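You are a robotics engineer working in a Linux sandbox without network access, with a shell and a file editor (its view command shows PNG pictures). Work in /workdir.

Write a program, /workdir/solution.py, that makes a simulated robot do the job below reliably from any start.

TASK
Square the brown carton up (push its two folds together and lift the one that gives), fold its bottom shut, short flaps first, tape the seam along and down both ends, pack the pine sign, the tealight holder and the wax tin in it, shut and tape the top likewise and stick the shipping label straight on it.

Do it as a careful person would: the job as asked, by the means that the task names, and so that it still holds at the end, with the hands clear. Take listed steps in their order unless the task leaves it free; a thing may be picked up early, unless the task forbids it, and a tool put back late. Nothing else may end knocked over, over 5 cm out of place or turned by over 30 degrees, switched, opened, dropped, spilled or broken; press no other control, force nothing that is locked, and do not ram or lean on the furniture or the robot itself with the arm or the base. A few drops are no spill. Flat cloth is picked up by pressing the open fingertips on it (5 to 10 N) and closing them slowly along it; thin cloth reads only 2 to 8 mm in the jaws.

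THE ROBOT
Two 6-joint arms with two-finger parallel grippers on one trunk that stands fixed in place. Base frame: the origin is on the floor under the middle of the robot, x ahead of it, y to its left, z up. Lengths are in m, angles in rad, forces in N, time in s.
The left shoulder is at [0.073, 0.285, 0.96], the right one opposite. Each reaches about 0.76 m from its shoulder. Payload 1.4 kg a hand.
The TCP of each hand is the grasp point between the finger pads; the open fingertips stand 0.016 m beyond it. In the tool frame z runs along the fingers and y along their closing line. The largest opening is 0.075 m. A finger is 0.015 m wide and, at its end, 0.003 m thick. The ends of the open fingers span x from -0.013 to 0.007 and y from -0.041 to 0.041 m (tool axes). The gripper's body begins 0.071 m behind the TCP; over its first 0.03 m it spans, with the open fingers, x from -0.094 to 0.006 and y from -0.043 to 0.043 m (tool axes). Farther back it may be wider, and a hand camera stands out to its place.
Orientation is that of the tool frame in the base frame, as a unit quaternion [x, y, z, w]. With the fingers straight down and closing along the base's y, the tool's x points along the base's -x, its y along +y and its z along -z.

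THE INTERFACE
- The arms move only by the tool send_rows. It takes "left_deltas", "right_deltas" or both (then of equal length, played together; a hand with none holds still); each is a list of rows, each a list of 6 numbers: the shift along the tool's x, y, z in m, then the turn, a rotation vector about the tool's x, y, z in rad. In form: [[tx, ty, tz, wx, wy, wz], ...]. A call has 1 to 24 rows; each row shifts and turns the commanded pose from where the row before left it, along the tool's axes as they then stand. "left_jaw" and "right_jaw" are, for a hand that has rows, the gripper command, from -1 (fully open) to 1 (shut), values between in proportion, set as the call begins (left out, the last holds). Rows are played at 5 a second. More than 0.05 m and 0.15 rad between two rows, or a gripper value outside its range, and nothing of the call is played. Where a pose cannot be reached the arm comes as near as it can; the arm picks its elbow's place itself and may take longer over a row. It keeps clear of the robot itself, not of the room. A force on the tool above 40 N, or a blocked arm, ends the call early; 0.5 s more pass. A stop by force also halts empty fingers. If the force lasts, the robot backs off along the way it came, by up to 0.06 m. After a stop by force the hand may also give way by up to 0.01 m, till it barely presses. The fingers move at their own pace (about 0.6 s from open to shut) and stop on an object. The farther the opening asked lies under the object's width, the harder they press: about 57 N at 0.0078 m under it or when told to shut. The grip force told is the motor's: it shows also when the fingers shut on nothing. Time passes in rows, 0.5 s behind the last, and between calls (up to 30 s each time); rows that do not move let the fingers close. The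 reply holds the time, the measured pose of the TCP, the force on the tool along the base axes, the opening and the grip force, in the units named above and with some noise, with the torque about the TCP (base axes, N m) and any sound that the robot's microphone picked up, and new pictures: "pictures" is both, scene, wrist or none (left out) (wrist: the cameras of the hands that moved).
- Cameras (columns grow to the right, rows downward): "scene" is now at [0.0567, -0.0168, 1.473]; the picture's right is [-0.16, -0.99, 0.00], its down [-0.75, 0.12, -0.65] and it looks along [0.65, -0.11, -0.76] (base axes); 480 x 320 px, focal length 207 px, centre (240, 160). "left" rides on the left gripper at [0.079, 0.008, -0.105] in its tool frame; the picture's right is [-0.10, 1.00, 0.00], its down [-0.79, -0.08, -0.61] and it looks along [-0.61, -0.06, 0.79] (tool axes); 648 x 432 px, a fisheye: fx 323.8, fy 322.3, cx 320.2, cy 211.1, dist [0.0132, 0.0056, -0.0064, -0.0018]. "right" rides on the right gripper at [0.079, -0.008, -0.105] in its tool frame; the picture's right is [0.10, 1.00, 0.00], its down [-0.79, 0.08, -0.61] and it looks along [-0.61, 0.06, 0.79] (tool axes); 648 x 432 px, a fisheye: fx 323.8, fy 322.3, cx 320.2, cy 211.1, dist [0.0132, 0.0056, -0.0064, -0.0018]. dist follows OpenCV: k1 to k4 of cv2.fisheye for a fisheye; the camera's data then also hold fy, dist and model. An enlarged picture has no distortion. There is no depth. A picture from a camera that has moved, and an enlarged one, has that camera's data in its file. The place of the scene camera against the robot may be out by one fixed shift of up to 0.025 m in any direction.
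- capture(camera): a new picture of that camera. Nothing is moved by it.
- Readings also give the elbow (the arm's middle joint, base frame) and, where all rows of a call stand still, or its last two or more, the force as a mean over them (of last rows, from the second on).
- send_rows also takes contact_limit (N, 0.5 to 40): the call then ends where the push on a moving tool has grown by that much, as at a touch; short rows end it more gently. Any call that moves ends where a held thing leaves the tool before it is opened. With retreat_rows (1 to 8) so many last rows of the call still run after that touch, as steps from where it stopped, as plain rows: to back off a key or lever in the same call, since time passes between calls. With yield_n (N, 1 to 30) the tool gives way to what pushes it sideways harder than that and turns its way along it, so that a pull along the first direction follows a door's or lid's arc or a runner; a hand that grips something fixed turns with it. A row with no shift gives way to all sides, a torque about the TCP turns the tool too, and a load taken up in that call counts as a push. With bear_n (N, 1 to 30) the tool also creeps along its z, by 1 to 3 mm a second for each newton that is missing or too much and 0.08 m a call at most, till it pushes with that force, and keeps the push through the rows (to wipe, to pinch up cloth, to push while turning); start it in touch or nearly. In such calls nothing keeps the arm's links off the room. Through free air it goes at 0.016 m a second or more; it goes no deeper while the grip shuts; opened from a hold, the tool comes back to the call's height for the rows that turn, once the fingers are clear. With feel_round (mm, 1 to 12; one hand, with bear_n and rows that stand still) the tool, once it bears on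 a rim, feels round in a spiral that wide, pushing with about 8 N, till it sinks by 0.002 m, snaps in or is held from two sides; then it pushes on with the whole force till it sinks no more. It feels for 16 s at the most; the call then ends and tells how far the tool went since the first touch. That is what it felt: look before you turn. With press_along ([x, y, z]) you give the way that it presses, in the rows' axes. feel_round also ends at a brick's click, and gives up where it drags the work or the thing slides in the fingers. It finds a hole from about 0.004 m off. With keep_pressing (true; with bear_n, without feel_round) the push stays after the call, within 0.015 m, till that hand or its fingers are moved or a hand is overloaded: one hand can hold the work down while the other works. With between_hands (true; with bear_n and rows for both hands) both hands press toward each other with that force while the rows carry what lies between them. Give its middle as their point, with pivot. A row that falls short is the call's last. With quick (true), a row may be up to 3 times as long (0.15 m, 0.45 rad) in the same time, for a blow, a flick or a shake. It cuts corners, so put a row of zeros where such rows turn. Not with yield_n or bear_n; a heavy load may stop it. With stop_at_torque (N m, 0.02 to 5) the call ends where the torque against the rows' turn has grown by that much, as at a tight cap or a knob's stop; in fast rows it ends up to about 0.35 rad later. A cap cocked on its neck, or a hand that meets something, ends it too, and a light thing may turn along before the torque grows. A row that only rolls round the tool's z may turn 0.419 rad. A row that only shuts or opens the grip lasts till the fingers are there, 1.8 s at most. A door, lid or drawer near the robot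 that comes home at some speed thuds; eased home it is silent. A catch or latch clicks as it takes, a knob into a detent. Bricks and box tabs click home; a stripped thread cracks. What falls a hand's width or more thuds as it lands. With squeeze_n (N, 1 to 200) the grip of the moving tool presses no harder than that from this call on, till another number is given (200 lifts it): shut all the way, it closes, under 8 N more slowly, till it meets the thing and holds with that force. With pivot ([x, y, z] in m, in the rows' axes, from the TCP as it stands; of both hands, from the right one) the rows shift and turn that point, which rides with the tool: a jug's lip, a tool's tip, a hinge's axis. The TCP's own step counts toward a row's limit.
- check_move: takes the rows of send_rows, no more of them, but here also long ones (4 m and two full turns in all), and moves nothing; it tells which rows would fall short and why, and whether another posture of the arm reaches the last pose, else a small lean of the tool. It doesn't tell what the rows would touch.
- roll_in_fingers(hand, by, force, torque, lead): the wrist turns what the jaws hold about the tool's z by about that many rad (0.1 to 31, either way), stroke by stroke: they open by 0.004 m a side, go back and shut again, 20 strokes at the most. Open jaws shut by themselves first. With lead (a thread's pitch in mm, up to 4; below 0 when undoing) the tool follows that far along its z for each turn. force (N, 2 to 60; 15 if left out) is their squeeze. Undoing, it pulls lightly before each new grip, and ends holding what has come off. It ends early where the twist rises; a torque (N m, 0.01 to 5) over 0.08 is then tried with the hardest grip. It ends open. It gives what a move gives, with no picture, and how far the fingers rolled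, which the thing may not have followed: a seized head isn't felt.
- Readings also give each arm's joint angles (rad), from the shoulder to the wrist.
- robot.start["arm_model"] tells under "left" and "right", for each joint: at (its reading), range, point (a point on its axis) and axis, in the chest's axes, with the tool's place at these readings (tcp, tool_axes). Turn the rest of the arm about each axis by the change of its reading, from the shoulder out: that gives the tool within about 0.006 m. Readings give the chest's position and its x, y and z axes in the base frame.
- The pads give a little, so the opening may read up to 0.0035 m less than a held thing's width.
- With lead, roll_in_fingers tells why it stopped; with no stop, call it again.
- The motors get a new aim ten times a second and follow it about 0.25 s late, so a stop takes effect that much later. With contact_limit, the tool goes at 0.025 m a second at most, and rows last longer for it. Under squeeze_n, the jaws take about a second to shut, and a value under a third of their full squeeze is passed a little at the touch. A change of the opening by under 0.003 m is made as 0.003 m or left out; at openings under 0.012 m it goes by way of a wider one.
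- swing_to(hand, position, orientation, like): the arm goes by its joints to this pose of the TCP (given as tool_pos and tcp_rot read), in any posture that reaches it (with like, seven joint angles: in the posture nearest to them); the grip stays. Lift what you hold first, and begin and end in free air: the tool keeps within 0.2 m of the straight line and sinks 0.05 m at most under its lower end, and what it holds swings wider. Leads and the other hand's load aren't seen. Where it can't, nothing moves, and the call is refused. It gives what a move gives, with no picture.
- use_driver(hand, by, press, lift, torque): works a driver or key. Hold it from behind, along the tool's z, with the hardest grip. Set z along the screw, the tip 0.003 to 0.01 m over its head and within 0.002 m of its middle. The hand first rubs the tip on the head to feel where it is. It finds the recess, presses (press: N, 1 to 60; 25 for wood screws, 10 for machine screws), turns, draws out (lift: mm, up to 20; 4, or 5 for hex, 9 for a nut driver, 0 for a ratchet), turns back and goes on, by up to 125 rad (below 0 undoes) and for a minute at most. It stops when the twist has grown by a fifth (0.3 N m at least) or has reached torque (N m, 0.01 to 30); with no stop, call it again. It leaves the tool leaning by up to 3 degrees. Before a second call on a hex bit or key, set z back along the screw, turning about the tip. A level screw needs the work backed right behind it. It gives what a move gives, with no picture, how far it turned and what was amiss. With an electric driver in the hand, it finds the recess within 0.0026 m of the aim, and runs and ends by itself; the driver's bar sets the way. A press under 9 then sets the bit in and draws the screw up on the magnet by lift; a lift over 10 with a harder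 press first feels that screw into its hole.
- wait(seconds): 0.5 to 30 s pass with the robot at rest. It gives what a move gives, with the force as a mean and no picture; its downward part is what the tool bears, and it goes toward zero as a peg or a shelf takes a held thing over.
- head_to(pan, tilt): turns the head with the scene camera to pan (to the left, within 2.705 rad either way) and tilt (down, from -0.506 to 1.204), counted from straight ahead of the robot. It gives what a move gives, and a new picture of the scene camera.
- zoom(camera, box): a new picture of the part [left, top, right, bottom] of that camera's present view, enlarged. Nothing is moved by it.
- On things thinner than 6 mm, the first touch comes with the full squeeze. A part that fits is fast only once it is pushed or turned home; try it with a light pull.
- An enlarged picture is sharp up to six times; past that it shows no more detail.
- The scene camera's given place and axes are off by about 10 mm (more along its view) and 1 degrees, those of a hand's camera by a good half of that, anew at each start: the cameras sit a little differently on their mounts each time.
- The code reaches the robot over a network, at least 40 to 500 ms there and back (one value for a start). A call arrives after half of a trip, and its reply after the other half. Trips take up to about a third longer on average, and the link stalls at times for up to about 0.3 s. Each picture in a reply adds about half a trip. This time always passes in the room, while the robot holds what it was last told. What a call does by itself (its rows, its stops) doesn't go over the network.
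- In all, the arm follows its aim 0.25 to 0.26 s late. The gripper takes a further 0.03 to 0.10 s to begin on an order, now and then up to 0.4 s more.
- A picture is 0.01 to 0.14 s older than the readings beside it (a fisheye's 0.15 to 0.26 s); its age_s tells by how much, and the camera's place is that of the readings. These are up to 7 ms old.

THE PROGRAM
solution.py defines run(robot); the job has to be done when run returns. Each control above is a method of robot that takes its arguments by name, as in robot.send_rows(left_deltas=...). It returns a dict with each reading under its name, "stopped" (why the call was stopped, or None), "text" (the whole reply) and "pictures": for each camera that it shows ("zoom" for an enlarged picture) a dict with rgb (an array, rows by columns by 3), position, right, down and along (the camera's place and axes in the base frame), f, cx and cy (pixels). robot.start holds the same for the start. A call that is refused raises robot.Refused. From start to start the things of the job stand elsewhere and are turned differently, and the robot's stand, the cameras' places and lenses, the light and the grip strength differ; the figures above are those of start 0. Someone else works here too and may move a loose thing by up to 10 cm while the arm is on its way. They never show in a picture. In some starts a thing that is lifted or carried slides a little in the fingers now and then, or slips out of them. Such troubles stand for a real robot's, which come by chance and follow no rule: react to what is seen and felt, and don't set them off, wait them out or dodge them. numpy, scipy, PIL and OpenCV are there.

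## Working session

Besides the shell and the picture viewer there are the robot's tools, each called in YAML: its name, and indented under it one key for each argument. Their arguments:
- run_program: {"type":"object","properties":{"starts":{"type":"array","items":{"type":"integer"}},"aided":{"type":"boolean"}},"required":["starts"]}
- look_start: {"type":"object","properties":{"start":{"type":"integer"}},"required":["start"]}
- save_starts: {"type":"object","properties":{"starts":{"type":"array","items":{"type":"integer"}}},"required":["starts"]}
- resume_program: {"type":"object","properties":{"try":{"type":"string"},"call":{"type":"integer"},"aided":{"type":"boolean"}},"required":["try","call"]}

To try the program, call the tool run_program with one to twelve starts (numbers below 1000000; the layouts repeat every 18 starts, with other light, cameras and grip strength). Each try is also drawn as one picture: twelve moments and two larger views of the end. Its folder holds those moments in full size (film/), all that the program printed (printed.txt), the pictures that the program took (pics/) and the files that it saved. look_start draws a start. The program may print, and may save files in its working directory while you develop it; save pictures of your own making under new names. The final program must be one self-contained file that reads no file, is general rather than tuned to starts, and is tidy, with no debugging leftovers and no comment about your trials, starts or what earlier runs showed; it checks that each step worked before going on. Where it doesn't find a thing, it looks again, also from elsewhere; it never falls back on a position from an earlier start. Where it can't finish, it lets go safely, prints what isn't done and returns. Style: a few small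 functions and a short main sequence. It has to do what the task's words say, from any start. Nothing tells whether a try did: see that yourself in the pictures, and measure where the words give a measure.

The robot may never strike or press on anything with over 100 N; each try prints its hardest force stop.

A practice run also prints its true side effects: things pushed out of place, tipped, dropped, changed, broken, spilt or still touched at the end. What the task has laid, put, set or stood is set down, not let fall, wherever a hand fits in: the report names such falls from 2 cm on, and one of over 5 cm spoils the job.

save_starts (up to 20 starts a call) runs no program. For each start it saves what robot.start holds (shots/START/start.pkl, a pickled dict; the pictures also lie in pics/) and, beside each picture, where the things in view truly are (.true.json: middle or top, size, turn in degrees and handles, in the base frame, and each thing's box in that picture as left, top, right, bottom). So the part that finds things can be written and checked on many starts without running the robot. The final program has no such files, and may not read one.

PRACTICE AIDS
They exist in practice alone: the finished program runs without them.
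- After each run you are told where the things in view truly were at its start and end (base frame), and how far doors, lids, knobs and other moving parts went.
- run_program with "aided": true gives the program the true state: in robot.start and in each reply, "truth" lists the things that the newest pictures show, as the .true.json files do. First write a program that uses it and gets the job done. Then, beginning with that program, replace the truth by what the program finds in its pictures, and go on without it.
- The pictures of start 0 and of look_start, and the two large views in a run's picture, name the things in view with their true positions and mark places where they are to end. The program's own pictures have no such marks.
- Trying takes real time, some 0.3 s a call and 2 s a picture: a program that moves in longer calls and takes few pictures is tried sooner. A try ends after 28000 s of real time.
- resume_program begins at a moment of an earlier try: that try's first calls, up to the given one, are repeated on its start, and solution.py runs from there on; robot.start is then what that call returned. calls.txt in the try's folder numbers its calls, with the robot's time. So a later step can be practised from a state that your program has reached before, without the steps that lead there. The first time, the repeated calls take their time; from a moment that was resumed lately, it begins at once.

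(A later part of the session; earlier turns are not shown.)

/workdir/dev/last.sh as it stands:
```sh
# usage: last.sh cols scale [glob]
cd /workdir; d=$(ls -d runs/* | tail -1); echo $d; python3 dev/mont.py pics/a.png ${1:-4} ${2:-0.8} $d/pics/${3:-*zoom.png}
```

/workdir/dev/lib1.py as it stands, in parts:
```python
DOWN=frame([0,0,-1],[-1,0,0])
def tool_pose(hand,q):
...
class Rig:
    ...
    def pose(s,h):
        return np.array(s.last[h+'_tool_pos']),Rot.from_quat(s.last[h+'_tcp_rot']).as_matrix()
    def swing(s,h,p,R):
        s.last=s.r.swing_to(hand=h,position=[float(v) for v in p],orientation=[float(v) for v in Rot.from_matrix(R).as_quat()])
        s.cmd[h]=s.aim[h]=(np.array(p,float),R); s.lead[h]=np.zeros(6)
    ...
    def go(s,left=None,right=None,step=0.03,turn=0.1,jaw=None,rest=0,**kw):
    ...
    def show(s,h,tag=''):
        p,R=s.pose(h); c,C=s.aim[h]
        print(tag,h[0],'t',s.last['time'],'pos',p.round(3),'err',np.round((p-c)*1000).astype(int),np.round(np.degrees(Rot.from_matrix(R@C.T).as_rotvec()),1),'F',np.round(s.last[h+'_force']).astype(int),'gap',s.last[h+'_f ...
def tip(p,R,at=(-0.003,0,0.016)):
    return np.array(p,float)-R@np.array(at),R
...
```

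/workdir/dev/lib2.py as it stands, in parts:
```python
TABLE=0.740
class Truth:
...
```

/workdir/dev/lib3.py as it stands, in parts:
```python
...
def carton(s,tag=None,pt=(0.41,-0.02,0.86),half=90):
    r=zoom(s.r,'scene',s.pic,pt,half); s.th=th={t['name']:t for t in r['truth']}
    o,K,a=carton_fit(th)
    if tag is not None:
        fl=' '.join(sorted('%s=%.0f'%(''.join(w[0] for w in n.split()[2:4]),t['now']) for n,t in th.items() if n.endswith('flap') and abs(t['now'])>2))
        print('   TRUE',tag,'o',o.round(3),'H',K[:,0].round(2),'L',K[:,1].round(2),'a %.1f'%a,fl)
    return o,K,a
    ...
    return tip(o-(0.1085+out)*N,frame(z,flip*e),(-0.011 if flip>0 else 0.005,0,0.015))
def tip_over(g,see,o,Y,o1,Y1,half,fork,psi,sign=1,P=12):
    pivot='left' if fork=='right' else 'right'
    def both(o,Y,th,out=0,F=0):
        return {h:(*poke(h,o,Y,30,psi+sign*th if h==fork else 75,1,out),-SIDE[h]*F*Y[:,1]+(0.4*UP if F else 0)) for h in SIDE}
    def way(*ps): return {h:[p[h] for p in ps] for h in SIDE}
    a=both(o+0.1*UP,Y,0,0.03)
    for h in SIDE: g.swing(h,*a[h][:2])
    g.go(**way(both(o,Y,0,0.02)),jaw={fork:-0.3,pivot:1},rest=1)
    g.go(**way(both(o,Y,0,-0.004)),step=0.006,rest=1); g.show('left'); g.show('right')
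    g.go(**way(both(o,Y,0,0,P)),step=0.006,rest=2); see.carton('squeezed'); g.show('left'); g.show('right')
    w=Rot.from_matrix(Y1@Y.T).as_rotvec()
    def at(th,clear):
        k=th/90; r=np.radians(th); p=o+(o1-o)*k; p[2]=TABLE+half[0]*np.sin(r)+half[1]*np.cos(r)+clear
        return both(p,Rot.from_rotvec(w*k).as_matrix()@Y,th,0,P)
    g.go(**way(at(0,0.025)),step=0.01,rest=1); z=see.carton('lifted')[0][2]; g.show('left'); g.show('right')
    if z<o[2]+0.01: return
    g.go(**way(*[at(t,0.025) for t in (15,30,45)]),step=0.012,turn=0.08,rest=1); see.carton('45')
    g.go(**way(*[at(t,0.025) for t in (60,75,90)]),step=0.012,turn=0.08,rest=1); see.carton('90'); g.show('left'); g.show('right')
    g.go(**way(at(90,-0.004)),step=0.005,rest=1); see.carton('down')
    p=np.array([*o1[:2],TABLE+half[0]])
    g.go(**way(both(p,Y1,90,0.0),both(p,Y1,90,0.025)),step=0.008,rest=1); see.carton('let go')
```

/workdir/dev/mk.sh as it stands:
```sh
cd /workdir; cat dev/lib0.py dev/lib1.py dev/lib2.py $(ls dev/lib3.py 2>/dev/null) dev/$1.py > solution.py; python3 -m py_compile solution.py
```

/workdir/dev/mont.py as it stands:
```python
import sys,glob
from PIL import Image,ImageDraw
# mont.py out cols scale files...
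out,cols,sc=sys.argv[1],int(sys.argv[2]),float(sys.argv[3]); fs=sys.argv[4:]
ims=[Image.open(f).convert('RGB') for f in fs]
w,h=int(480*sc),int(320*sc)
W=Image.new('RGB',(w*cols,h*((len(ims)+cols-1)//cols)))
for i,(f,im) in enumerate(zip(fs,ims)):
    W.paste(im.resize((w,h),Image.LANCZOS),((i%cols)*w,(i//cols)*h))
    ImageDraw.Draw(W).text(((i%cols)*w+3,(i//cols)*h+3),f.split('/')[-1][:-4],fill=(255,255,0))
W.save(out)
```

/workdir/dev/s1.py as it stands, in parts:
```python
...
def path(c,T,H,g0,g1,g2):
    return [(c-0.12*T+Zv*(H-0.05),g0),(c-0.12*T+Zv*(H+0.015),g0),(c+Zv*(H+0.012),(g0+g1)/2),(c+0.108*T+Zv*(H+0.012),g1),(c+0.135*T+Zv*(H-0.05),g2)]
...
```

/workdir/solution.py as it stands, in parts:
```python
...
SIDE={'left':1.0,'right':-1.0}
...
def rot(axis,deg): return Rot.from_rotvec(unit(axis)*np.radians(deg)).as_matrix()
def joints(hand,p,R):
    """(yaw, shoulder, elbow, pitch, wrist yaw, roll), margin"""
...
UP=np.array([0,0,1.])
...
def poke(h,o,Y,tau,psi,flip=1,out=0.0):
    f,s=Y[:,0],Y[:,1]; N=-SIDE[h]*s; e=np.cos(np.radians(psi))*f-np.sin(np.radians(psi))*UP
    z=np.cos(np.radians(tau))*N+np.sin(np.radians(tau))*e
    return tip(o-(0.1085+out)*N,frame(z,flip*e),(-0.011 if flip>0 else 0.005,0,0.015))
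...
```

```bash
cd /workdir && cat > dev/s2.py <<'EOF'
import sys; sys.path.insert(0,'/workdir')
from solution import *
def mg(h,o,Y,tau,psi,flip): return joints(h,*poke(h,o,Y,tau,psi,flip))[1]
tau=14
for x in (0.30,0.34,0.38,0.42,0.46):
  for y,yaw in ((0,0),(-0.03,0),(-0.06,0),(-0.06,-8),(-0.1,-12),(0,8)):
    Y=rot(UP,yaw); res=[]
    P=lambda th: np.array([x,y,0.74+0.127*np.sin(np.radians(th))+0.0785*np.cos(np.radians(th))+0.01])
    for fork in SIDE:
        piv='left' if fork=='right' else 'right'
        pv=max((min(mg(piv,P(t),Y,tau+(4 if fl<0 else 0),ps,fl) for t in (0,45,90)),ps,fl) for ps in range(0,181,15) for fl in (1,-1))
        for flip in (1,-1):
            b=max((min(mg(fork,P(t),Y,tau+(4 if flip<0 else 0),ps+t,flip) for t in (0,30,60,90)),ps) for ps in range(-30,120,5))
            res.append('%s f%+d %5.2f@%3d'%(fork[0],flip,*b))
        res.append('(piv %5.2f@%3d %+d) |'%pv)
    print(x,'%5.2f %3d'%(y,yaw),' '.join(res))
EOF
python3 dev/s2.py
```

```text
0.3  0.00   0 l f+1  0.15@ 55 l f-1  0.27@ 45 (piv  0.29@ 45 -1) | r f+1  0.15@ 55 r f-1  0.27@ 45 (piv  0.29@ 45 -1) |
0.3 -0.03   0 l f+1  0.09@ 60 l f-1  0.04@ 70 (piv  0.34@120 -1) | r f+1  0.15@ 45 r f-1  0.23@ 55 (piv  0.29@ 90 +1) |
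0.3 -0.06   0 l f+1  0.08@ 65 l f-1 -0.37@ 25 (piv  0.40@105 -1) | r f+1 -0.22@ 70 r f-1  0.19@ 45 (piv  0.36@ 90 +1) |
0.3 -0.06  -8 l f+1  0.13@ 50 l f-1  0.19@ 60 (piv  0.37@135 -1) | r f+1  0.10@ 60 r f-1  0.24@ 60 (piv  0.34@ 60 +1) |
0.3 -0.10 -12 l f+1  0.14@ 45 l f-1  0.03@ 70 (piv  0.42@120 -1) | r f+1 -0.18@ 80 r f-1  0.23@ 55 (piv  0.37@ 60 +1) |
0.3  0.00   8 l f+1  0.05@ 70 l f-1 -0.07@ 75 (piv  0.35@120 -1) | r f+1  0.16@ 35 r f-1  0.21@ 45 (piv  0.26@105 +1) |
0.34  0.00   0 l f+1  0.17@ 45 l f-1  0.27@ 40 (piv  0.29@ 45 -1) | r f+1  0.17@ 45 r f-1  0.27@ 40 (piv  0.29@ 45 -1) |
0.34 -0.03   0 l f+1  0.12@ 50 l f-1  0.10@ 65 (piv  0.33@120 -1) | r f+1  0.19@ 40 r f-1  0.22@ 45 (piv  0.33@ 60 +1) |
0.34 -0.06   0 l f+1  0.11@ 55 l f-1 -0.25@ 20 (piv  0.37@105 -1) | r f+1 -0.19@ 55 r f-1  0.17@ 40 (piv  0.41@ 75 +1) |
0.34 -0.06  -8 l f+1  0.16@ 40 l f-1  0.25@ 35 (piv  0.33@135 -1) | r f+1  0.17@ 50 r f-1  0.24@ 55 (piv  0.33@ 45 +1) |
0.34 -0.10 -12 l f+1  0.16@ 35 l f-1  0.16@ 30 (piv  0.39@120 -1) | r f+1 -0.01@ 30 r f-1  0.21@ 50 (piv  0.36@ 45 +1) |
0.34  0.00   8 l f+1  0.09@ 60 l f-1 -0.06@ 75 (piv  0.33@105 -1) | r f+1  0.15@ 30 r f-1  0.19@ 35 (piv  0.31@ 90 +1) |
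0.38  0.00   0 l f+1  0.17@ 40 l f-1  0.27@ 30 (piv  0.29@ 30 -1) | r f+1  0.17@ 40 r f-1  0.27@ 30 (piv  0.29@ 30 -1) |
0.38 -0.03   0 l f+1  0.14@ 45 l f-1  0.15@ 60 (piv  0.33@120 -1) | r f+1  0.19@ 30 r f-1  0.22@ 40 (piv  0.34@ 60 +1) |
0.38 -0.06   0 l f+1  0.14@ 45 l f-1 -0.15@ 15 (piv  0.36@105 -1) | r f+1 -0.07@ 30 r f-1  0.16@ 35 (piv  0.43@ 60 +1) |
0.38 -0.06  -8 l f+1  0.18@ 30 l f-1  0.26@ 25 (piv  0.31@120 -1) | r f+1  0.20@ 40 r f-1  0.25@ 50 (piv  0.32@ 30 -1) |
0.38 -0.10 -12 l f+1  0.18@ 30 l f-1  0.26@ 25 (piv  0.35@120 -1) | r f+1  0.16@ 35 r f-1  0.21@ 45 (piv  0.35@ 30 -1) |
0.38  0.00   8 l f+1  0.10@ 55 l f-1 -0.05@ 75 (piv  0.33@105 -1) | r f+1  0.13@ 20 r f-1  0.18@ 30 (piv  0.36@ 75 +1) |
0.42  0.00   0 l f+1  0.19@ 30 l f-1  0.27@ 25 (piv  0.29@ 30 -1) | r f+1  0.19@ 30 r f-1  0.27@ 25 (piv  0.29@ 30 -1) |
0.42 -0.03   0 l f+1  0.16@ 35 l f-1  0.19@ 30 (piv  0.30@105 -1) | r f+1  0.19@ 25 r f-1  0.22@ 30 (piv  0.35@ 45 +1) |
0.42 -0.06   0 l f+1  0.16@ 40 l f-1 -0.07@ 10 (piv  0.31@ 90 -1) | r f+1  0.02@ 10 r f-1  0.15@ 25 (piv  0.40@ 60 +1) |
0.42 -0.06  -8 l f+1  0.19@ 25 l f-1  0.27@ 15 (piv  0.29@120 -1) | r f+1  0.19@ 35 r f-1  0.26@ 40 (piv  0.30@ 30 -1) |
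0.42 -0.10 -12 l f+1  0.19@ 20 l f-1  0.27@ 15 (piv  0.33@120 -1) | r f+1  0.19@ 35 r f-1  0.22@ 40 (piv  0.33@ 15 -1) |
0.42  0.00   8 l f+1  0.14@ 45 l f-1 -0.04@ 70 (piv  0.30@ 90 -1) | r f+1  0.12@ 15 r f-1  0.17@ 20 (piv  0.39@ 60 +1) |
0.46  0.00   0 l f+1  0.19@ 25 l f-1  0.28@ 20 (piv  0.29@ 30 -1) | r f+1  0.19@ 25 r f-1  0.28@ 20 (piv  0.29@ 30 -1) |
0.46 -0.03   0 l f+1  0.18@ 30 l f-1  0.22@ 30 (piv  0.30@105 -1) | r f+1  0.19@ 20 r f-1  0.22@ 25 (piv  0.36@ 30 -1) |
0.46 -0.06   0 l f+1  0.19@ 30 l f-1 -0.01@  5 (piv  0.31@ 90 -1) | r f+1  0.08@ 10 r f-1  0.15@ 20 (piv  0.41@ 45 +1) |
0.46 -0.06  -8 l f+1  0.20@ 20 l f-1  0.28@ 10 (piv  0.28@120 -1) | r f+1  0.19@ 30 r f-1  0.27@ 35 (piv  0.29@ 15 -1) |
0.46 -0.10 -12 l f+1  0.20@ 15 l f-1  0.28@  5 (piv  0.31@120 -1) | r f+1  0.21@ 30 r f-1  0.24@ 35 (piv  0.30@ 15 -1) |
0.46  0.00   8 l f+1  0.15@ 40 l f-1 -0.03@ 70 (piv  0.30@ 90 -1) | r f+1  0.07@ 10 r f-1  0.16@ 10 (piv  0.38@ 60 +1) |
```

```bash
cd /workdir && python3 - <<'EOF'
s=open('dev/lib3.py').read()
i=s.index('def tip_over')
s=s[:i]+'''def tip_over(g,see,o,Y,o1,Y1,half,fork,psi,sign=1,P=12,off=(0,0.03),piv=(18,45,-1),fk=(18,-1)):
    pivot='left' if fork=='right' else 'right'
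    def both(o,Y,th,out=0,F=0):
        q=o+Y@rot([0,1,0],sign*th)@[off[0],0,off[1]]
        return {h:(*(poke(h,q,Y,fk[0],psi+sign*th,fk[1],out) if h==fork else poke(h,q,Y,*piv,out)),-SIDE[h]*F*Y[:,1]+(0.4*UP if F else 0)) for h in SIDE}
    def way(*ps): return {h:[p[h] for p in ps] for h in SIDE}
    a=both(o+0.06*UP,Y,0,0.04)
    for h in SIDE: g.swing(h,*a[h][:2])
    g.go(**way(both(o,Y,0,0.02)),jaw={fork:-0.5,pivot:1},rest=1)
    g.go(**way(both(o,Y,0,-0.004)),step=0.006,rest=1)
    g.go(**way(both(o,Y,0,0,P)),step=0.006,rest=2); see.carton('squeezed'); g.show('left'); g.show('right')
    w=Rot.from_matrix(Y1@Y.T).as_rotvec()
    def at(th,clear):
        k=th/90; r=np.radians(th); p=o+(o1-o)*k; p[2]=TABLE+half[0]*np.sin(r)+half[1]*np.cos(r)+clear
        return both(p,Rot.from_rotvec(w*k).as_matrix()@Y,th,0,P)
    g.go(**way(at(0,0.025)),step=0.01,rest=1); z=see.carton('lifted')[0][2]
    if z<o[2]+0.008: return
    g.go(**way(*[at(t,0.025) for t in (15,30,45)]),step=0.012,turn=0.08,rest=1); see.carton('45')
    g.go(**way(*[at(t,0.025) for t in (60,75,90)]),step=0.012,turn=0.08,rest=1); see.carton('90'); g.show('left'); g.show('right')
    g.go(**way(at(90,-0.004)),step=0.005,rest=1); see.carton('down')
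    p=np.array([*o1[:2],TABLE+half[0]])
    g.go(**way(both(p,Y1,90,0.0),both(p,Y1,90,0.025)),step=0.008,rest=1); see.carton('let go')
'''
open('dev/lib3.py','w').write(s)
EOF
cat > dev/e17.py <<'EOF'
def run(robot):
    g=Rig(robot); see=Truth(robot)
    for h in SIDE: g.swing(h,*g.pose(h))
    o,K,a=see.carton('start'); Y=rot(UP,np.degrees(np.arctan2(K[1,0],K[0,0])))
    R=Y@rot(UP,90)@DOWN; P=np.array([o[0],o[1],0.897]); P1=np.array([0.42,-0.02,0.897]); R1=rot(UP,88)@DOWN
    g.go(right=tip(P+0.03*UP,R),jaw=-0.8); g.go(right=[tip(P-0.004*UP,R),(*tip(P,R),-6*UP)],step=0.004,rest=1)
    g.go(right=(*tip(P1,R1),-6*UP),step=0.008,rest=1); g.go(right=[tip(P1,R1),tip(P1+0.04*UP,R1),tip(P1+[0,-0.17,0.05],R1)],step=0.02)
    o,K,a=see.carton('moved'); Y=rot(UP,np.degrees(np.arctan2(K[1,0],K[0,0])))
    tip_over(g,see,o,Y,np.array([0.40,-0.01,0]),np.eye(3),(0.127,0.0785),'right',30,off=(0,0.04),piv=(16,30,1))
EOF
sh dev/mk.sh e17
```

```text
(no output)
```

resume_program:
  try: "033_start1"
  call: 125
  aided: true

```text
start 1: the program ran to its end; ended at 217 s after 17 calls; force stops 0; side effects: order carton back top is still touched; picture: runs/042_start1/film.png
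truly, at the start (base frame, m): pine sign middle [0.591, -0.479, 0.764], turned -143.0 degrees; brown carton inside top [0.385, 0.045, 0.818], turned -90.0 degrees; tealight holder middle [0.481, -0.409, 0.775], turned -149.0 degrees; wax tin middle [0.562, -0.354, 0.769], turned -145.0 degrees; shipping label middle [0.505, 0.407, 0.83], turned -90.0 degrees; brown carton left bottom flap middle [0.345, 0.075, 0.748], turned to 0.0 degrees (shut 90.0, open 0.0); brown carton front bottom flap middle [0.341, 0.045, 0.742], turned to 0.0 degrees (shut 90.0, open 0.0); brown carton left wall middle [0.43, 0.075, 0.748], turned to 2.0 degrees (shut 90.0, open 0.0); red tape gun middle [0.434, 0.267, 0.784], turned 0.0 degrees; brown carton left top flap middle [0.515, 0.075, 0.748], turned to 0.0 degrees (shut 90.0, open 0.0); brown carton back bottom flap middle [0.341, -0.105, 0.751], turned to 0.0 degrees (shut 90.0, open 0.0); brown carton front top flap middle [0.519, 0.045, 0.742], turned to 0.0 degrees (shut 90.0, open 0.0); brown carton back wall middle [0.43, -0.105, 0.751], turned to 178.0 degrees (shut 90.0, open 0.0); brown carton right bottom flap middle [0.345, -0.135, 0.744], turned to -0.0 degrees (shut 90.0, open 0.0); black work board middle [0.44, 0.335, 0.747], turned -90.0 degrees; brown carton right wall middle [0.43, -0.135, 0.744], turned to 2.0 degrees (shut 90.0, open 0.0)
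truly, at the end (base frame, m): brown carton middle [0.314, -0.14, 0.742], turned -85.0 degrees; pine sign middle [0.591, -0.479, 0.764], turned -143.0 degrees; brown carton inside top [0.27, -0.144, 0.818], turned -85.0 degrees; tealight holder middle [0.485, -0.413, 0.775], turned -149.0 degrees; wax tin middle [0.562, -0.354, 0.769], turned -145.0 degrees; shipping label middle [0.505, 0.407, 0.83], turned -90.0 degrees; brown carton back top flap middle [0.415, -0.274, 0.794], turned to 1.3 degrees (shut 90.0, open 0.0); brown carton back wall middle [0.327, -0.281, 0.795], turned to 160.9 degrees (shut 90.0, open 0.0); brown carton left top flap middle [0.396, -0.098, 0.77], turned to 0.5 degrees (shut 90.0, open 0.0); brown carton front top flap middle [0.403, -0.132, 0.742], turned to 0.1 degrees (shut 90.0, open 0.0); brown carton right wall middle [0.33, -0.316, 0.766], turned to 19.1 degrees (shut 90.0, open 0.0); brown carton left wall middle [0.312, -0.105, 0.77], turned to 19.1 degrees (shut 90.0, open 0.0); brown carton back bottom flap middle [0.238, -0.289, 0.795], turned to 0.0 degrees (shut 90.0, open 0.0); brown carton right bottom flap middle [0.245, -0.323, 0.766], turned to -0.0 degrees (shut 90.0, open 0.0); brown carton left bottom flap middle [0.227, -0.113, 0.77], turned to 0.2 degrees (shut 90.0, open 0.0); brown carton front bottom flap middle [0.226, -0.148, 0.742], turned to 0.5 degrees (shut 90.0, open 0.0)
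truly, parts that move: brown carton left bottom flap turns from 90 (shut) to 0 (open) degrees: 0 at the start, 0 to 0.3 on the way, 0.2 at the end; brown carton front bottom flap turns from 90 (shut) to 0 (open) degrees: 0 at the start, 0 to 1.2 on the way, 0.5 at the end; brown carton left wall turns from 90 (shut) to 0 (open) degrees: 2 at the start, 2 to 116.4 on the way, 19.1 at the end; brown carton left top flap turns from 90 (shut) to 0 (open) degrees: 0 at the start, 0 to 1.2 on the way, 0.5 at the end; brown carton back bottom flap turns from 90 (shut) to 0 (open) degrees: 0 at the start, 0 to 0 on the way, 0 at the end; brown carton front top flap turns from 90 (shut) to 0 (open) degrees: 0 at the start, 0 to 0.1 on the way, 0.1 at the end; brown carton back wall turns from 90 (shut) to 0 (open) degrees: 178 at the start, 63.6 to 178 on the way, 160.9 at the end; brown carton right bottom flap turns from 90 (shut) to 0 (open) degrees: -0 at the start, -0 to -0 on the way, -0 at the end
   TRUE start o [ 0.428 -0.114  0.819] H [ 1.   -0.03  0.  ] L [0.03 1.   0.  ] a 90.1 
OUT OF REACH right [ 0.42 -0.02  0.95] [ 0.7  1.1  0.2  1.8  0.  -0.8] -0.26
TEXT ['right hand out of reach, approached as far as the arm can: row 4 (row 4: joint 4 at its end (1 is at the shoulder); short by 0.01 m and 0.0 rad)']
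   TRUE moved o [ 0.427 -0.1    0.817] H [ 1.   -0.04 -0.  ] L [ 0.04  1.   -0.  ] a 100.0 
   TRUE squeezed o [ 0.321 -0.213  0.758] H [ 1.    0.09 -0.  ] L [-0.09  1.    0.  ] a 11.2 
 l t 215.7 pos [0.411 0.001 0.864] err [-26 -25  10] [-1.9 -1.3 -8.2] F [ 2  0 -1] gap 0.0
 r t 215.7 pos [ 0.415 -0.208  0.859] err [-6 15  2] [1.2 0.9 2.6] F [-3  3  3] gap 0.056
   TRUE lifted o [ 0.321 -0.211  0.768] H [1.   0.09 0.  ] L [-0.09  1.    0.  ] a 19.3
```

View /workdir/runs/042_start1/film.png

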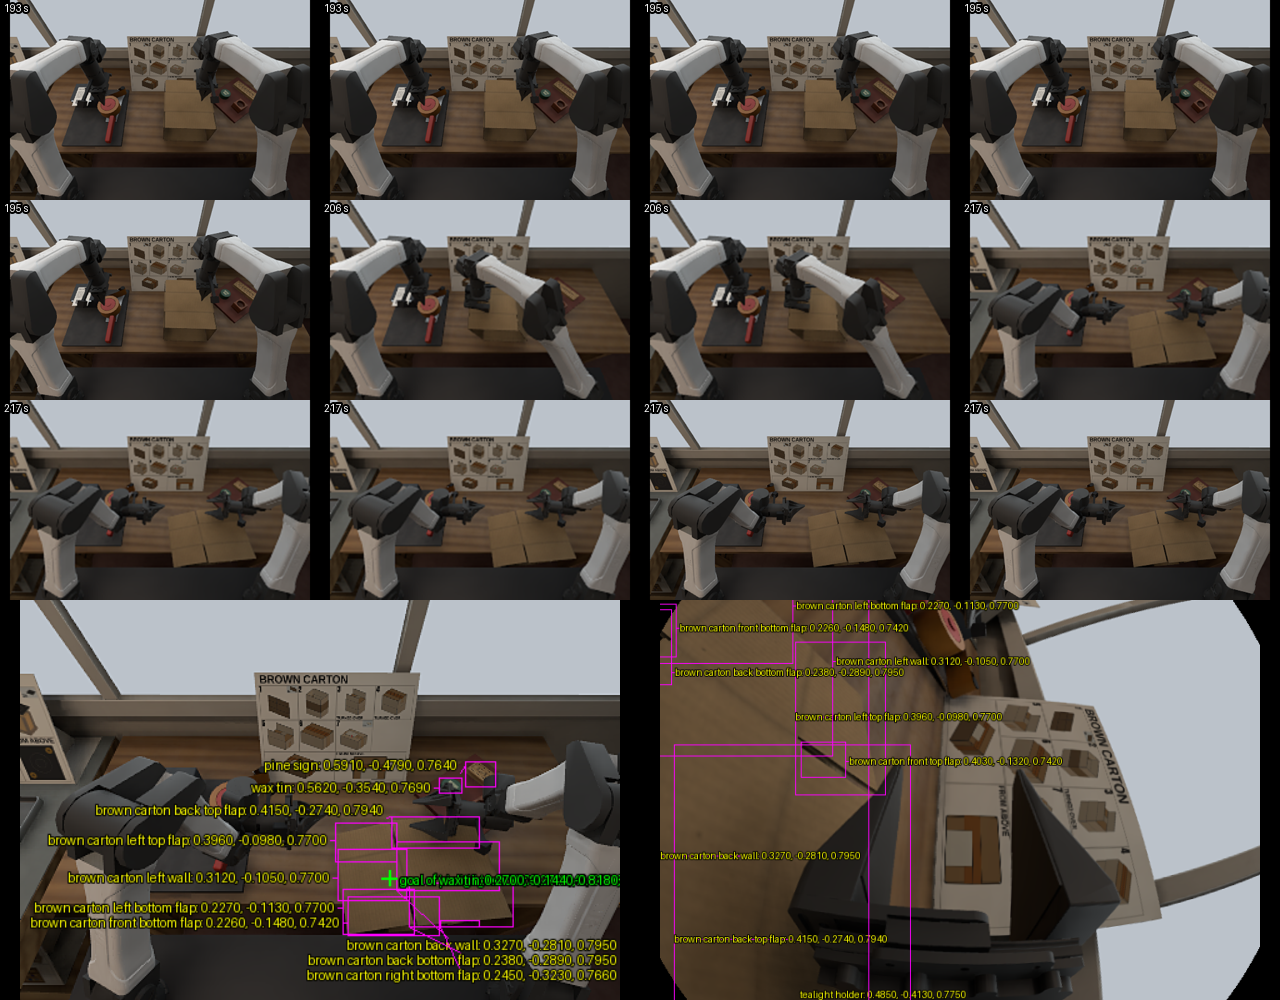

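```bash
cd /workdir && cat >> dev/lib3.py <<'EOF'
def travel(g,jaw=None,**goals):
    qs={h:(joints(h,*g.aim[h])[0],joints(h,*p[:2])[0]) for h,p in goals.items()}
    n=max(2,int(np.ceil(max(np.abs(b-a).max() for a,b in qs.values())/0.12)))
    return g.go(**{h:[tool_pose(h,a+(b-a)*i/n) for i in range(1,n+1)] for h,(a,b) in qs.items()},step=0.045,turn=0.14,jaw=jaw,rest=1)
Rig.travel=travel
EOF
python3 - <<'EOF'
s=open('/workdir/dev/lib3.py').read()
s=s.replace("    for h in SIDE: g.swing(h,*a[h][:2])\n","    g.travel(**a)\n")
open('/workdir/dev/lib3.py','w').write(s)
EOF
cat > dev/e17.py <<'EOF'
def run(robot):
    g=Rig(robot); see=Truth(robot)
    for h in SIDE: g.swing(h,*g.pose(h))
    g.go(right=(g.pose('right')[0]+[0,-0.1,0.0],g.pose('right')[1]))
    o,K,a=see.carton('start'); Y=rot(UP,np.degrees(np.arctan2(K[1,0],K[0,0])))
    g.travel(right=poke('right',o+0.05*UP,Y,45,85,-1,0.04),jaw=-0.8)
    g.go(right=poke('right',o-0.01*UP,Y,45,85,-1,0.02))
    g.go(right=poke('right',o+[0,0.1,-0.01],Y,45,85,-1,0.0),step=0.01,rest=1)
    g.go(right=poke('right',o+[0,0.1,0.05],Y,45,85,-1,0.04))
    o,K,a=see.carton('moved'); Y=rot(UP,np.degrees(np.arctan2(K[1,0],K[0,0])))
    tip_over(g,see,o,Y,np.array([0.40,-0.01,0]),np.eye(3),(0.127,0.0785),'right',30,off=(0,0.04),piv=(16,30,1))
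EOF
sh dev/mk.sh e17
```

```text
(no output)
```

resume_program:
  try: "033_start1"
  call: 125
  aided: true

```text
start 1: the program ran to its end; ended at 233 s after 26 calls; force stops 0; side effects: none; picture: runs/043_start1/film.png
truly, at the start (base frame, m): pine sign middle [0.591, -0.479, 0.764], turned -143.0 degrees; brown carton inside top [0.385, 0.045, 0.818], turned -90.0 degrees; tealight holder middle [0.481, -0.409, 0.775], turned -149.0 degrees; wax tin middle [0.562, -0.354, 0.769], turned -145.0 degrees; shipping label middle [0.505, 0.407, 0.83], turned -90.0 degrees; brown carton left bottom flap middle [0.345, 0.075, 0.748], turned to 0.0 degrees (shut 90.0, open 0.0); brown carton front bottom flap middle [0.341, 0.045, 0.742], turned to 0.0 degrees (shut 90.0, open 0.0); brown carton left wall middle [0.43, 0.075, 0.748], turned to 2.0 degrees (shut 90.0, open 0.0); red tape gun middle [0.434, 0.267, 0.784], turned 0.0 degrees; brown carton left top flap middle [0.515, 0.075, 0.748], turned to 0.0 degrees (shut 90.0, open 0.0); brown carton back bottom flap middle [0.341, -0.105, 0.751], turned to 0.0 degrees (shut 90.0, open 0.0); brown carton front top flap middle [0.519, 0.045, 0.742], turned to 0.0 degrees (shut 90.0, open 0.0); brown carton back wall middle [0.43, -0.105, 0.751], turned to 178.0 degrees (shut 90.0, open 0.0); brown carton right bottom flap middle [0.345, -0.135, 0.744], turned to -0.0 degrees (shut 90.0, open 0.0); black work board middle [0.44, 0.335, 0.747], turned -90.0 degrees; brown carton right wall middle [0.43, -0.135, 0.744], turned to 2.0 degrees (shut 90.0, open 0.0)
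truly, at the end (base frame, m): brown carton middle [0.324, -0.007, 0.866], turned -93.0 degrees; pine sign middle [0.591, -0.479, 0.764], turned -143.0 degrees; brown carton inside top [0.401, -0.011, 0.911], turned -93.0 degrees; tealight holder middle [0.481, -0.409, 0.775], turned -149.0 degrees; wax tin middle [0.562, -0.354, 0.769], turned -145.0 degrees; shipping label middle [0.505, 0.407, 0.83], turned -90.0 degrees; brown carton right wall middle [0.396, -0.115, 0.866], turned to 92.0 degrees (shut 90.0, open 0.0); brown carton left wall middle [0.406, 0.098, 0.866], turned to 92.0 degrees (shut 90.0, open 0.0); brown carton left top flap middle [0.406, 0.098, 0.782], turned to 1.2 degrees (shut 90.0, open 0.0); brown carton right top flap middle [0.396, -0.115, 0.782], turned to -0.0 degrees (shut 90.0, open 0.0); brown carton right bottom flap middle [0.396, -0.115, 0.951], turned to -0.0 degrees (shut 90.0, open 0.0); brown carton left bottom flap middle [0.406, 0.098, 0.951], turned to 0.3 degrees (shut 90.0, open 0.0); red tape gun middle [0.434, 0.267, 0.784], turned 0.0 degrees; brown carton back wall middle [0.478, -0.009, 0.866], turned to 88.0 degrees (shut 90.0, open 0.0); brown carton back top flap middle [0.478, -0.009, 0.778], turned to 0.2 degrees (shut 90.0, open 0.0); brown carton back bottom flap middle [0.478, -0.009, 0.955], turned to 0.0 degrees (shut 90.0, open 0.0)
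truly, parts that move: brown carton left bottom flap turns from 90 (shut) to 0 (open) degrees: 0 at the start, 0 to 0.3 on the way, 0.3 at the end; brown carton front bottom flap turns from 90 (shut) to 0 (open) degrees: 0 at the start, 0 to 1.2 on the way, 1.2 at the end; brown carton left wall turns from 90 (shut) to 0 (open) degrees: 2 at the start, 2 to 92 on the way, 92 at the end; brown carton left top flap turns from 90 (shut) to 0 (open) degrees: 0 at the start, 0 to 1.2 on the way, 1.2 at the end; brown carton back bottom flap turns from 90 (shut) to 0 (open) degrees: 0 at the start, 0 to 0 on the way, 0 at the end; brown carton front top flap turns from 90 (shut) to 0 (open) degrees: 0 at the start, 0 to 0.1 on the way, 0.1 at the end; brown carton back wall turns from 90 (shut) to 0 (open) degrees: 178 at the start, 88 to 178 on the way, 88 at the end; brown carton right bottom flap turns from 90 (shut) to 0 (open) degrees: -0 at the start, -0 to -0 on the way, -0 at the end
   TRUE start o [ 0.428 -0.114  0.818] H [ 1.   -0.03  0.  ] L [ 0.03  1.   -0.  ] a 90.1 
   TRUE moved o [ 0.433 -0.017  0.819] H [ 1.   -0.07  0.  ] L [0.07 1.   0.  ] a 90.2 
   TRUE squeezed o [ 0.429 -0.014  0.819] H [ 0.99 -0.11  0.  ] L [ 0.11  0.99 -0.  ] a 91.1 
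 l t 220.2 pos [0.443 0.104 0.859] err [-4 -4  4] [-0.3 -0.7 -0.8] F [ 4  8 -3] gap 0.0
 r t 220.2 pos [ 0.414 -0.136  0.859] err [-10   5   0] [0.7 0.4 2.2] F [ 0 -7 -4] gap 0.0562
   TRUE lifted o [ 0.428 -0.014  0.838] H [ 1.   -0.1  -0.01] L [ 0.1   0.99 -0.02] a 89.4 
   TRUE 45 o [ 0.415 -0.013  0.904] H [ 0.73 -0.1  -0.67] L [ 0.02  0.99 -0.12] a 86.5 
   TRUE 90 o [ 0.399 -0.009  0.886] H [ 0.05 -0.01 -1.  ] L [ 0.01  1.   -0.01] a 89.9 
 l t 228.1 pos [0.437 0.11  0.887] err [-9 -6 -2] [-0.5  1.5 -2.2] F [ 1 10  4] gap 0.0
 r t 228.1 pos [ 0.443 -0.134  0.896] err [3 1 5] [ 0.7 -1.7 -0. ] F [-9 -5  2] gap 0.0562
   TRUE down o [ 0.401 -0.008  0.866] H [ 0. -0. -1.] L [ 0.05  1.   -0.  ] a 92.1 
   TRUE let go o [ 0.401 -0.008  0.866] H [ 0. -0. -1.] L [ 0.05  1.   -0.  ] a 92.1
```

```bash
cd /workdir && cat >> dev/lib3.py <<'EOF'
def standing(s,tag=None):
    o,K,a=carton(s,tag); return o,rot(UP,np.degrees(np.arctan2(K[1,1],K[0,1]))-90),a
Truth.standing=standing
def short_flaps(g,see,o,Y,top=135):
    f,s=Y[:,0],Y[:,1]
    def at(h,th,r=0.055,out=0.0,F=0):
        N=-SIDE[h]*s; t=np.radians(th); d=np.cos(t)*UP+np.sin(t)*N; n=np.sin(t)*UP-np.cos(t)*N
        P=o+0.047*UP-0.1068*N+r*d+(0.002+out)*n+0.005*f
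        R=poke(h,o,Y,np.interp(th,[0,90,135],[40,50,58]),78,1)[1]
        return (*tip(P,R,(0.0,0,0.016)),-F*n)
    both=lambda *a,**k: {h:at(h,*a,**k) for h in SIDE}
    way=lambda *ps: {h:[p[h] for p in ps] for h in SIDE}
    g.travel(**both(0,0.06,0.03),jaw=1)
    g.go(**both(0,out=0.0),step=0.008,rest=1); see.carton('touch')
    for ths in ((15,30),(45,60),(75,90)):
        g.go(**way(*[both(t,F=min(3,t/15)) for t in ths]),step=0.008,rest=1); see.carton(ths[-1]); g.show('left'); g.show('right')
    g.go(**way(*[both(t) for t in (75,60,45,30)]),step=0.012,rest=1); see.carton('back')
    g.go(**way(*[both(t,F=3) for t in (45,60,75,90,105,120,top)]),step=0.01,rest=2); see.carton(top); g.show('left'); g.show('right')
    g.go(**way(*[both(t) for t in (120,105,90,75)],both(45,0.06,0.03)),step=0.012,rest=1); see.carton('back')
EOF
cat > dev/e21.py <<'EOF'
def run(robot):
    g=Rig(robot); see=Truth(robot)
    for h in SIDE: g.swing(h,*g.pose(h))
    g.go(**{h:(g.pose(h)[0]+[0,0.03*SIDE[h],0.05],g.pose(h)[1]) for h in SIDE})
    o,Y,a=see.standing('start')
    short_flaps(g,see,o,Y)
EOF
sh dev/mk.sh e21; tail -1 runs/043_start1/calls.txt
```

```text
151 232.8 s zoom
```

resume_program:
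  try: "043_start1"
  call: 151
  aided: true

```text
start 1: the program ran to its end; ended at 263 s after 21 calls; force stops 0; side effects: none; picture: runs/044_start1/film.png
truly, at the start (base frame, m): pine sign middle [0.591, -0.479, 0.764], turned -143.0 degrees; brown carton inside top [0.385, 0.045, 0.818], turned -90.0 degrees; tealight holder middle [0.481, -0.409, 0.775], turned -149.0 degrees; wax tin middle [0.562, -0.354, 0.769], turned -145.0 degrees; shipping label middle [0.505, 0.407, 0.83], turned -90.0 degrees; brown carton left bottom flap middle [0.345, 0.075, 0.748], turned to 0.0 degrees (shut 90.0, open 0.0); brown carton front bottom flap middle [0.341, 0.045, 0.742], turned to 0.0 degrees (shut 90.0, open 0.0); brown carton left wall middle [0.43, 0.075, 0.748], turned to 2.0 degrees (shut 90.0, open 0.0); red tape gun middle [0.434, 0.267, 0.784], turned 0.0 degrees; brown carton left top flap middle [0.515, 0.075, 0.748], turned to 0.0 degrees (shut 90.0, open 0.0); brown carton back bottom flap middle [0.341, -0.105, 0.751], turned to 0.0 degrees (shut 90.0, open 0.0); brown carton front top flap middle [0.519, 0.045, 0.742], turned to 0.0 degrees (shut 90.0, open 0.0); brown carton back wall middle [0.43, -0.105, 0.751], turned to 178.0 degrees (shut 90.0, open 0.0); brown carton right bottom flap middle [0.345, -0.135, 0.744], turned to -0.0 degrees (shut 90.0, open 0.0); black work board middle [0.44, 0.335, 0.747], turned -90.0 degrees; brown carton right wall middle [0.43, -0.135, 0.744], turned to 2.0 degrees (shut 90.0, open 0.0)
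truly, at the end (base frame, m): brown carton middle [0.327, 0.002, 0.866], turned -93.0 degrees; pine sign middle [0.591, -0.479, 0.764], turned -143.0 degrees; brown carton inside top [0.404, -0.002, 0.911], turned -93.0 degrees; tealight holder middle [0.481, -0.409, 0.775], turned -149.0 degrees; wax tin middle [0.562, -0.354, 0.769], turned -145.0 degrees; shipping label middle [0.505, 0.407, 0.83], turned -90.0 degrees; brown carton left bottom flap middle [0.407, 0.066, 0.923], turned to 75.4 degrees (shut 90.0, open 0.0); brown carton right bottom flap middle [0.4, -0.073, 0.922], turned to 76.8 degrees (shut 90.0, open 0.0); brown carton left wall middle [0.409, 0.103, 0.866], turned to 88.9 degrees (shut 90.0, open 0.0); brown carton right wall middle [0.398, -0.11, 0.866], turned to 88.9 degrees (shut 90.0, open 0.0); brown carton front bottom flap middle [0.328, 0.002, 0.955], turned to 1.1 degrees (shut 90.0, open 0.0); brown carton back bottom flap middle [0.48, -0.009, 0.955], turned to 0.0 degrees (shut 90.0, open 0.0); brown carton back wall middle [0.48, -0.009, 0.866], turned to 91.1 degrees (shut 90.0, open 0.0); brown carton left top flap middle [0.409, 0.103, 0.782], turned to 1.2 degrees (shut 90.0, open 0.0); brown carton right top flap middle [0.398, -0.11, 0.782], turned to -0.0 degrees (shut 90.0, open 0.0); brown carton front top flap middle [0.327, 0.002, 0.778], turned to -0.2 degrees (shut 90.0, open 0.0)
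truly, parts that move: brown carton left bottom flap turns from 90 (shut) to 0 (open) degrees: 0 at the start, 0 to 142.7 on the way, 75.4 at the end; brown carton front bottom flap turns from 90 (shut) to 0 (open) degrees: 0 at the start, 0 to 1.2 on the way, 1.1 at the end; brown carton left wall turns from 90 (shut) to 0 (open) degrees: 2 at the start, 2 to 92 on the way, 88.9 at the end; brown carton left top flap turns from 90 (shut) to 0 (open) degrees: 0 at the start, 0 to 1.2 on the way, 1.2 at the end; brown carton back bottom flap turns from 90 (shut) to 0 (open) degrees: 0 at the start, 0 to 0 on the way, 0 at the end; brown carton front top flap turns from 90 (shut) to 0 (open) degrees: 0 at the start, -0.4 to 0.1 on the way, -0.2 at the end; brown carton back wall turns from 90 (shut) to 0 (open) degrees: 178 at the start, 88 to 178 on the way, 91.1 at the end; brown carton right bottom flap turns from 90 (shut) to 0 (open) degrees: -0 at the start, -0 to 144.8 on the way, 76.8 at the end
OUT OF REACH right [ 0.44 -0.19  0.92] [-0.2  0.9  1.4  1.6  1.2  1.2] -0.05
TEXT ['right hand out of reach, approached as far as the arm can: row 2 (row 2: joint 4 at its end (1 is at the shoulder); short by 0.011 m and 0.017 rad)']
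   TRUE start o [ 0.401 -0.008  0.866] H [-0. -0. -1.] L [ 0.05  1.   -0.  ] a 92.1 
OUT OF REACH right [ 0.43 -0.18  0.93] [-0.1  0.9  1.5  1.5  1.1  1.1] -0.01
   TRUE touch o [ 0.401 -0.006  0.866] H [-0. -0. -1.] L [ 0.05  1.   -0.  ] a 90.3 
   TRUE 30 o [ 0.401 -0.005  0.866] H [ 0.  0. -1.] L [0.05 1.   0.  ] a 90.3 lb=17 rb=16
 l t 249.9 pos [0.411 0.099 0.966] err [ 3 15 -6] [2.5 0.3 2.3] F [-7  8 -2] gap 0.0
 r t 249.9 pos [ 0.4   -0.116  0.954] err [  1 -15 -19] [-4.2  0.6 -3.8] F [-7 -9 -1] gap 0.0
   TRUE 60 o [ 0.402 -0.005  0.866] H [ 0. -0. -1.] L [ 0.05  1.   -0.  ] a 90.1 lb=51 rb=53
 l t 251.6 pos [0.41  0.077 0.954] err [ 3 14  0] [ 2.1 -0.2  2.2] F [2 5 9] gap 0.0
 r t 251.6 pos [ 0.402 -0.1    0.939] err [  2 -20 -15] [-4.5  0.1 -4. ] F [ -2 -10   8] gap 0.0
   TRUE 90 o [ 0.404 -0.004  0.866] H [ 0. -0. -1.] L [ 0.05  1.   -0.  ] a 89.0 bt=2 lb=97 rb=102
 l t 253.2 pos [0.41  0.056 0.93 ] err [4 3 3] [ 0.9 -1.2  0.4] F [1 0 8] gap 0.0
 r t 253.2 pos [ 0.404 -0.066  0.918] err [ 4  4 -9] [-1.  -1.3 -1.1] F [2 0 6] gap 0.0
   TRUE back o [ 0.404 -0.003  0.866] H [-0.  0. -1.] L [0.05 1.   0.  ] a 89.0 lb=50 rb=52
   TRUE 135 o [ 0.403 -0.003  0.866] H [-0.  0. -1.] L [0.05 1.   0.  ] a 88.9 lb=143 rb=145
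 l t 259.5 pos [0.406 0.066 0.89 ] err [-1 -1  1] [-0.3  0.4  0.1] F [ 0 -1  6] gap 0.0
 r t 259.5 pos [ 0.399 -0.079  0.88 ] err [ 0  5 -9] [-0.1 -0.1 -0.9] F [0 0 6] gap 0.0
   TRUE back o [ 0.403 -0.003  0.866] H [-0.  0. -1.] L [0.05 1.   0.  ] a 88.9 lb=75 rb=77
```

```bash
cd /workdir && cat > dev/s2.py <<'EOF'
import sys; sys.path.insert(0,'/workdir')
from solution import *
Y=np.eye(3)
for x in (0.32,0.40,0.46):
  for nm,P in (('far',[x+0.085,0,0.975]),('near',[x-0.085,0,0.975]),('mid',[x,-0.02,0.92]),('nearlow',[x-0.085,0,0.90])):
    out=[]
    for tau in (30,40,50):
        for psi in (45,60,75,90):
            out.append('/'.join('%5.2f'%joints('right',*tip(P,poke('right',np.zeros(3),Y,tau,psi,fl)[1]))[1] for fl in (1,-1)))
        out.append('|')
    print(x,'%-7s'%nm,' '.join(out))
EOF
python3 dev/s2.py; sh dev/last.sh 4 0.8
```

```text
0.32 far      0.70/ 0.13  0.86/ 0.03  0.75/-0.06  0.64/-0.13 |  0.77/ 0.13  0.98/ 0.05  0.93/-0.02  0.80/-0.06 |  0.86/ 0.11  1.09/ 0.04  0.92/-0.01  0.60/-0.03 |
0.32 near     0.31/-0.06  0.44/-0.21  0.56/-0.34  0.68/-0.46 |  0.43/-0.09  0.58/-0.22  0.72/-0.32  0.86/-0.38 |  0.57/-0.16  0.73/-0.27  0.89/-0.33  0.86/-0.36 |
0.32 mid      0.28/ 0.09  0.44/-0.01  0.60/-0.11  0.67/-0.18 |  0.36/ 0.09  0.53/-0.01  0.72/-0.07  0.84/-0.11 |  0.46/ 0.05  0.65/-0.03  0.85/-0.08  0.95/-0.10 |
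0.32 nearlow  0.10/-0.06  0.22/-0.21  0.34/-0.34  0.46/-0.46 |  0.21/-0.09  0.35/-0.22  0.48/-0.32  0.62/-0.38 |  0.36/-0.16  0.49/-0.27  0.64/-0.33  0.79/-0.36 |
0.4 far      0.86/ 0.18  0.78/ 0.09  0.69/ 0.02  0.59/-0.03 |  0.89/ 0.19  0.98/ 0.12  0.87/ 0.06  0.44/ 0.03 |  0.92/ 0.18  1.00/ 0.11  0.71/ 0.07  0.19/ 0.05 |
0.4 near     0.45/ 0.05  0.61/-0.08  0.77/-0.18  0.72/-0.27 |  0.54/ 0.04  0.72/-0.07  0.91/-0.15  0.87/-0.20 |  0.66/ 0.00  0.86/-0.09  1.01/-0.15  0.77/-0.17 |
0.4 mid      0.54/ 0.16  0.71/ 0.07  0.72/ 0.00  0.61/-0.05 |  0.58/ 0.17  0.78/ 0.09  0.91/ 0.04  0.78/ 0.01 |  0.66/ 0.14  0.88/ 0.07  1.09/ 0.03  0.81/ 0.02 |
0.4 nearlow  0.28/ 0.05  0.42/-0.08  0.57/-0.18  0.72/-0.27 |  0.35/ 0.04  0.52/-0.07  0.69/-0.15  0.87/-0.20 |  0.46/ 0.00  0.64/-0.09  0.83/-0.15  1.02/-0.17 |
0.46 far      0.81/ 0.21  0.74/ 0.13  0.61/ 0.07  0.16/ 0.02 |  0.85/ 0.22  0.93/ 0.16  0.42/ 0.11 -0.08/ 0.08 |  0.87/ 0.21  0.77/ 0.15  0.23/ 0.12 -0.31/ 0.05 |
0.46 near     0.61/ 0.10  0.78/-0.00  0.78/-0.10  0.66/-0.17 |  0.68/ 0.11  0.89/ 0.01  0.96/-0.05  0.82/-0.10 |  0.78/ 0.08  1.01/-0.00  0.96/-0.05  0.66/-0.07 |
0.46 mid      0.77/ 0.20  0.76/ 0.12  0.67/ 0.06  0.58/ 0.02 |  0.79/ 0.21  0.97/ 0.14  0.86/ 0.09  0.75/ 0.07 |  0.85/ 0.19  0.99/ 0.13  1.03/ 0.09  0.65/ 0.08 |
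0.46 nearlow  0.46/ 0.10  0.62/-0.00  0.78/-0.10  0.66/-0.17 |  0.52/ 0.11  0.70/ 0.01  0.90/-0.05  0.82/-0.10 |  0.60/ 0.08  0.80/-0.00  1.03/-0.05  0.95/-0.07 |
runs/044_start1
```

View /workdir/pics/a.png

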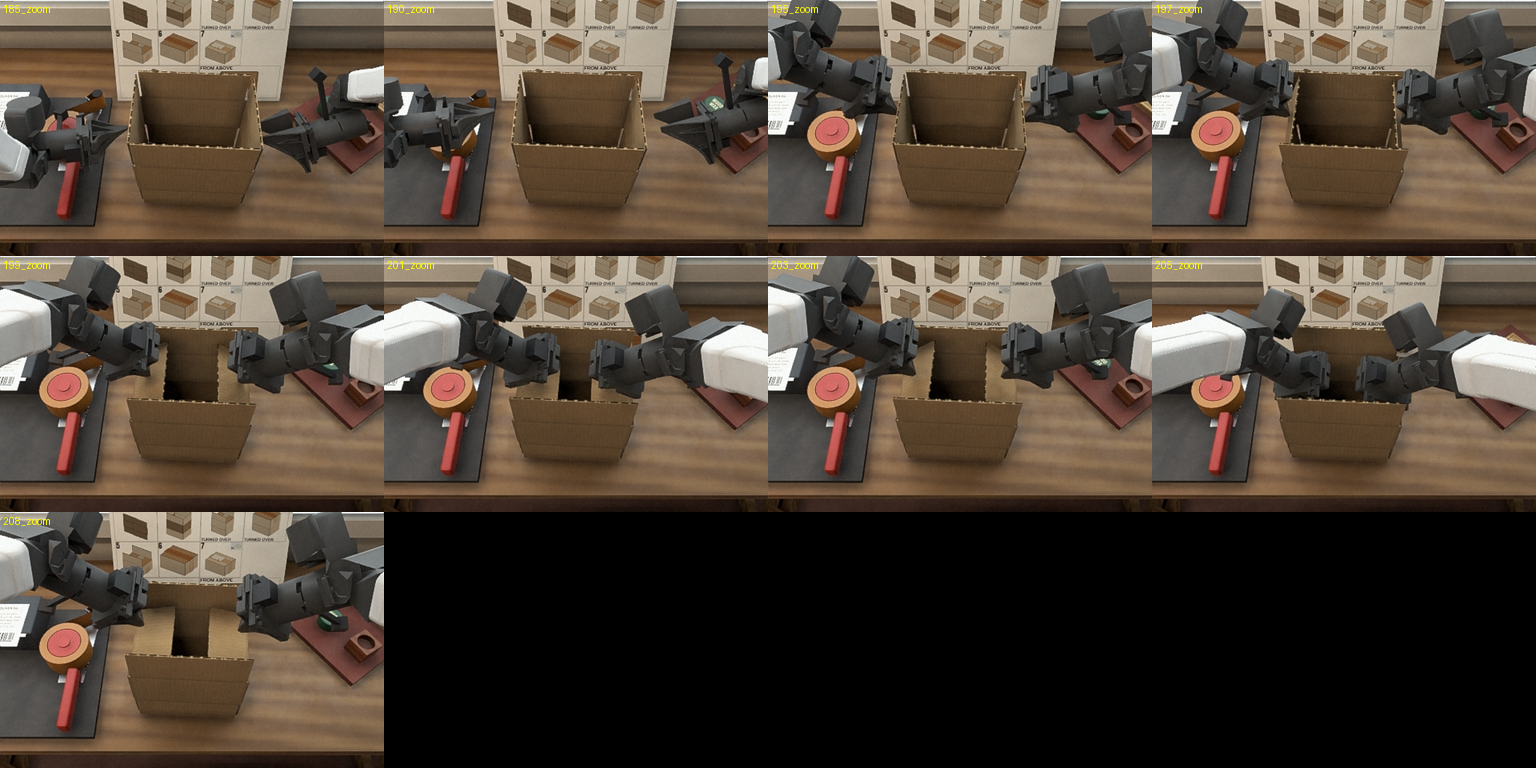

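```bash
cd /workdir && cat >> dev/lib3.py <<'EOF'
def long_flaps(g,see,o,Y,F=5):
    f,s=Y[:,0],Y[:,1]
    def at(h,th,r=0.058,out=0.0,F=0,z=0):
        N=SIDE[h]*f; t=np.radians(th); d=np.cos(t)*UP+np.sin(t)*N; n=np.sin(t)*UP-np.cos(t)*N
        P=o+(0.051+z)*UP-0.0768*N+r*d+(0.002+out+0.006*np.cos(t)**4)*n+SIDE[h]*s*np.interp(th,[50,90],[0,0.02])
        R=poke(h,o,Y,42,75 if h=='left' else 85,1)[1]
        return (*tip(P,R,(0.0,0,0.016)),-F*n)
    both=lambda *a,**k: {h:at(h,*a,**k) for h in SIDE}
    way=lambda *ps: {h:[p[h] for p in ps] for h in SIDE}
    g.go(**{h:(g.aim[h][0]+0.05*UP,g.aim[h][1]) for h in SIDE})
    g.go(**both(0,out=0.015,z=0.045),jaw=1)
    g.go(**way(both(0,out=0.015),both(0)),step=0.008,rest=1); see.carton('touch')
    for ths in ((15,30),(45,60),(75,90)):
        g.go(**way(*[both(t,F=min(F,t/8)) for t in ths]),step=0.008,rest=1); see.carton(ths[-1]); g.show('left'); g.show('right')
    g.go(**both(90,F=10),step=0.008,rest=1); see.carton('hard'); g.show('left'); g.show('right')
    g.go(**way(*[both(t) for t in (75,60,45,30,15)],both(0,out=0.015)),step=0.012,rest=1); see.carton('back')
EOF
cat > dev/e21.py <<'EOF'
def run(robot):
    g=Rig(robot); see=Truth(robot)
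    for h in SIDE: g.swing(h,*g.pose(h))
    o,Y,a=see.standing('start')
    long_flaps(g,see,o,Y)
EOF
sh dev/mk.sh e21; tail -1 runs/044_start1/calls.txt
```

```text
172 263.0 s zoom
```

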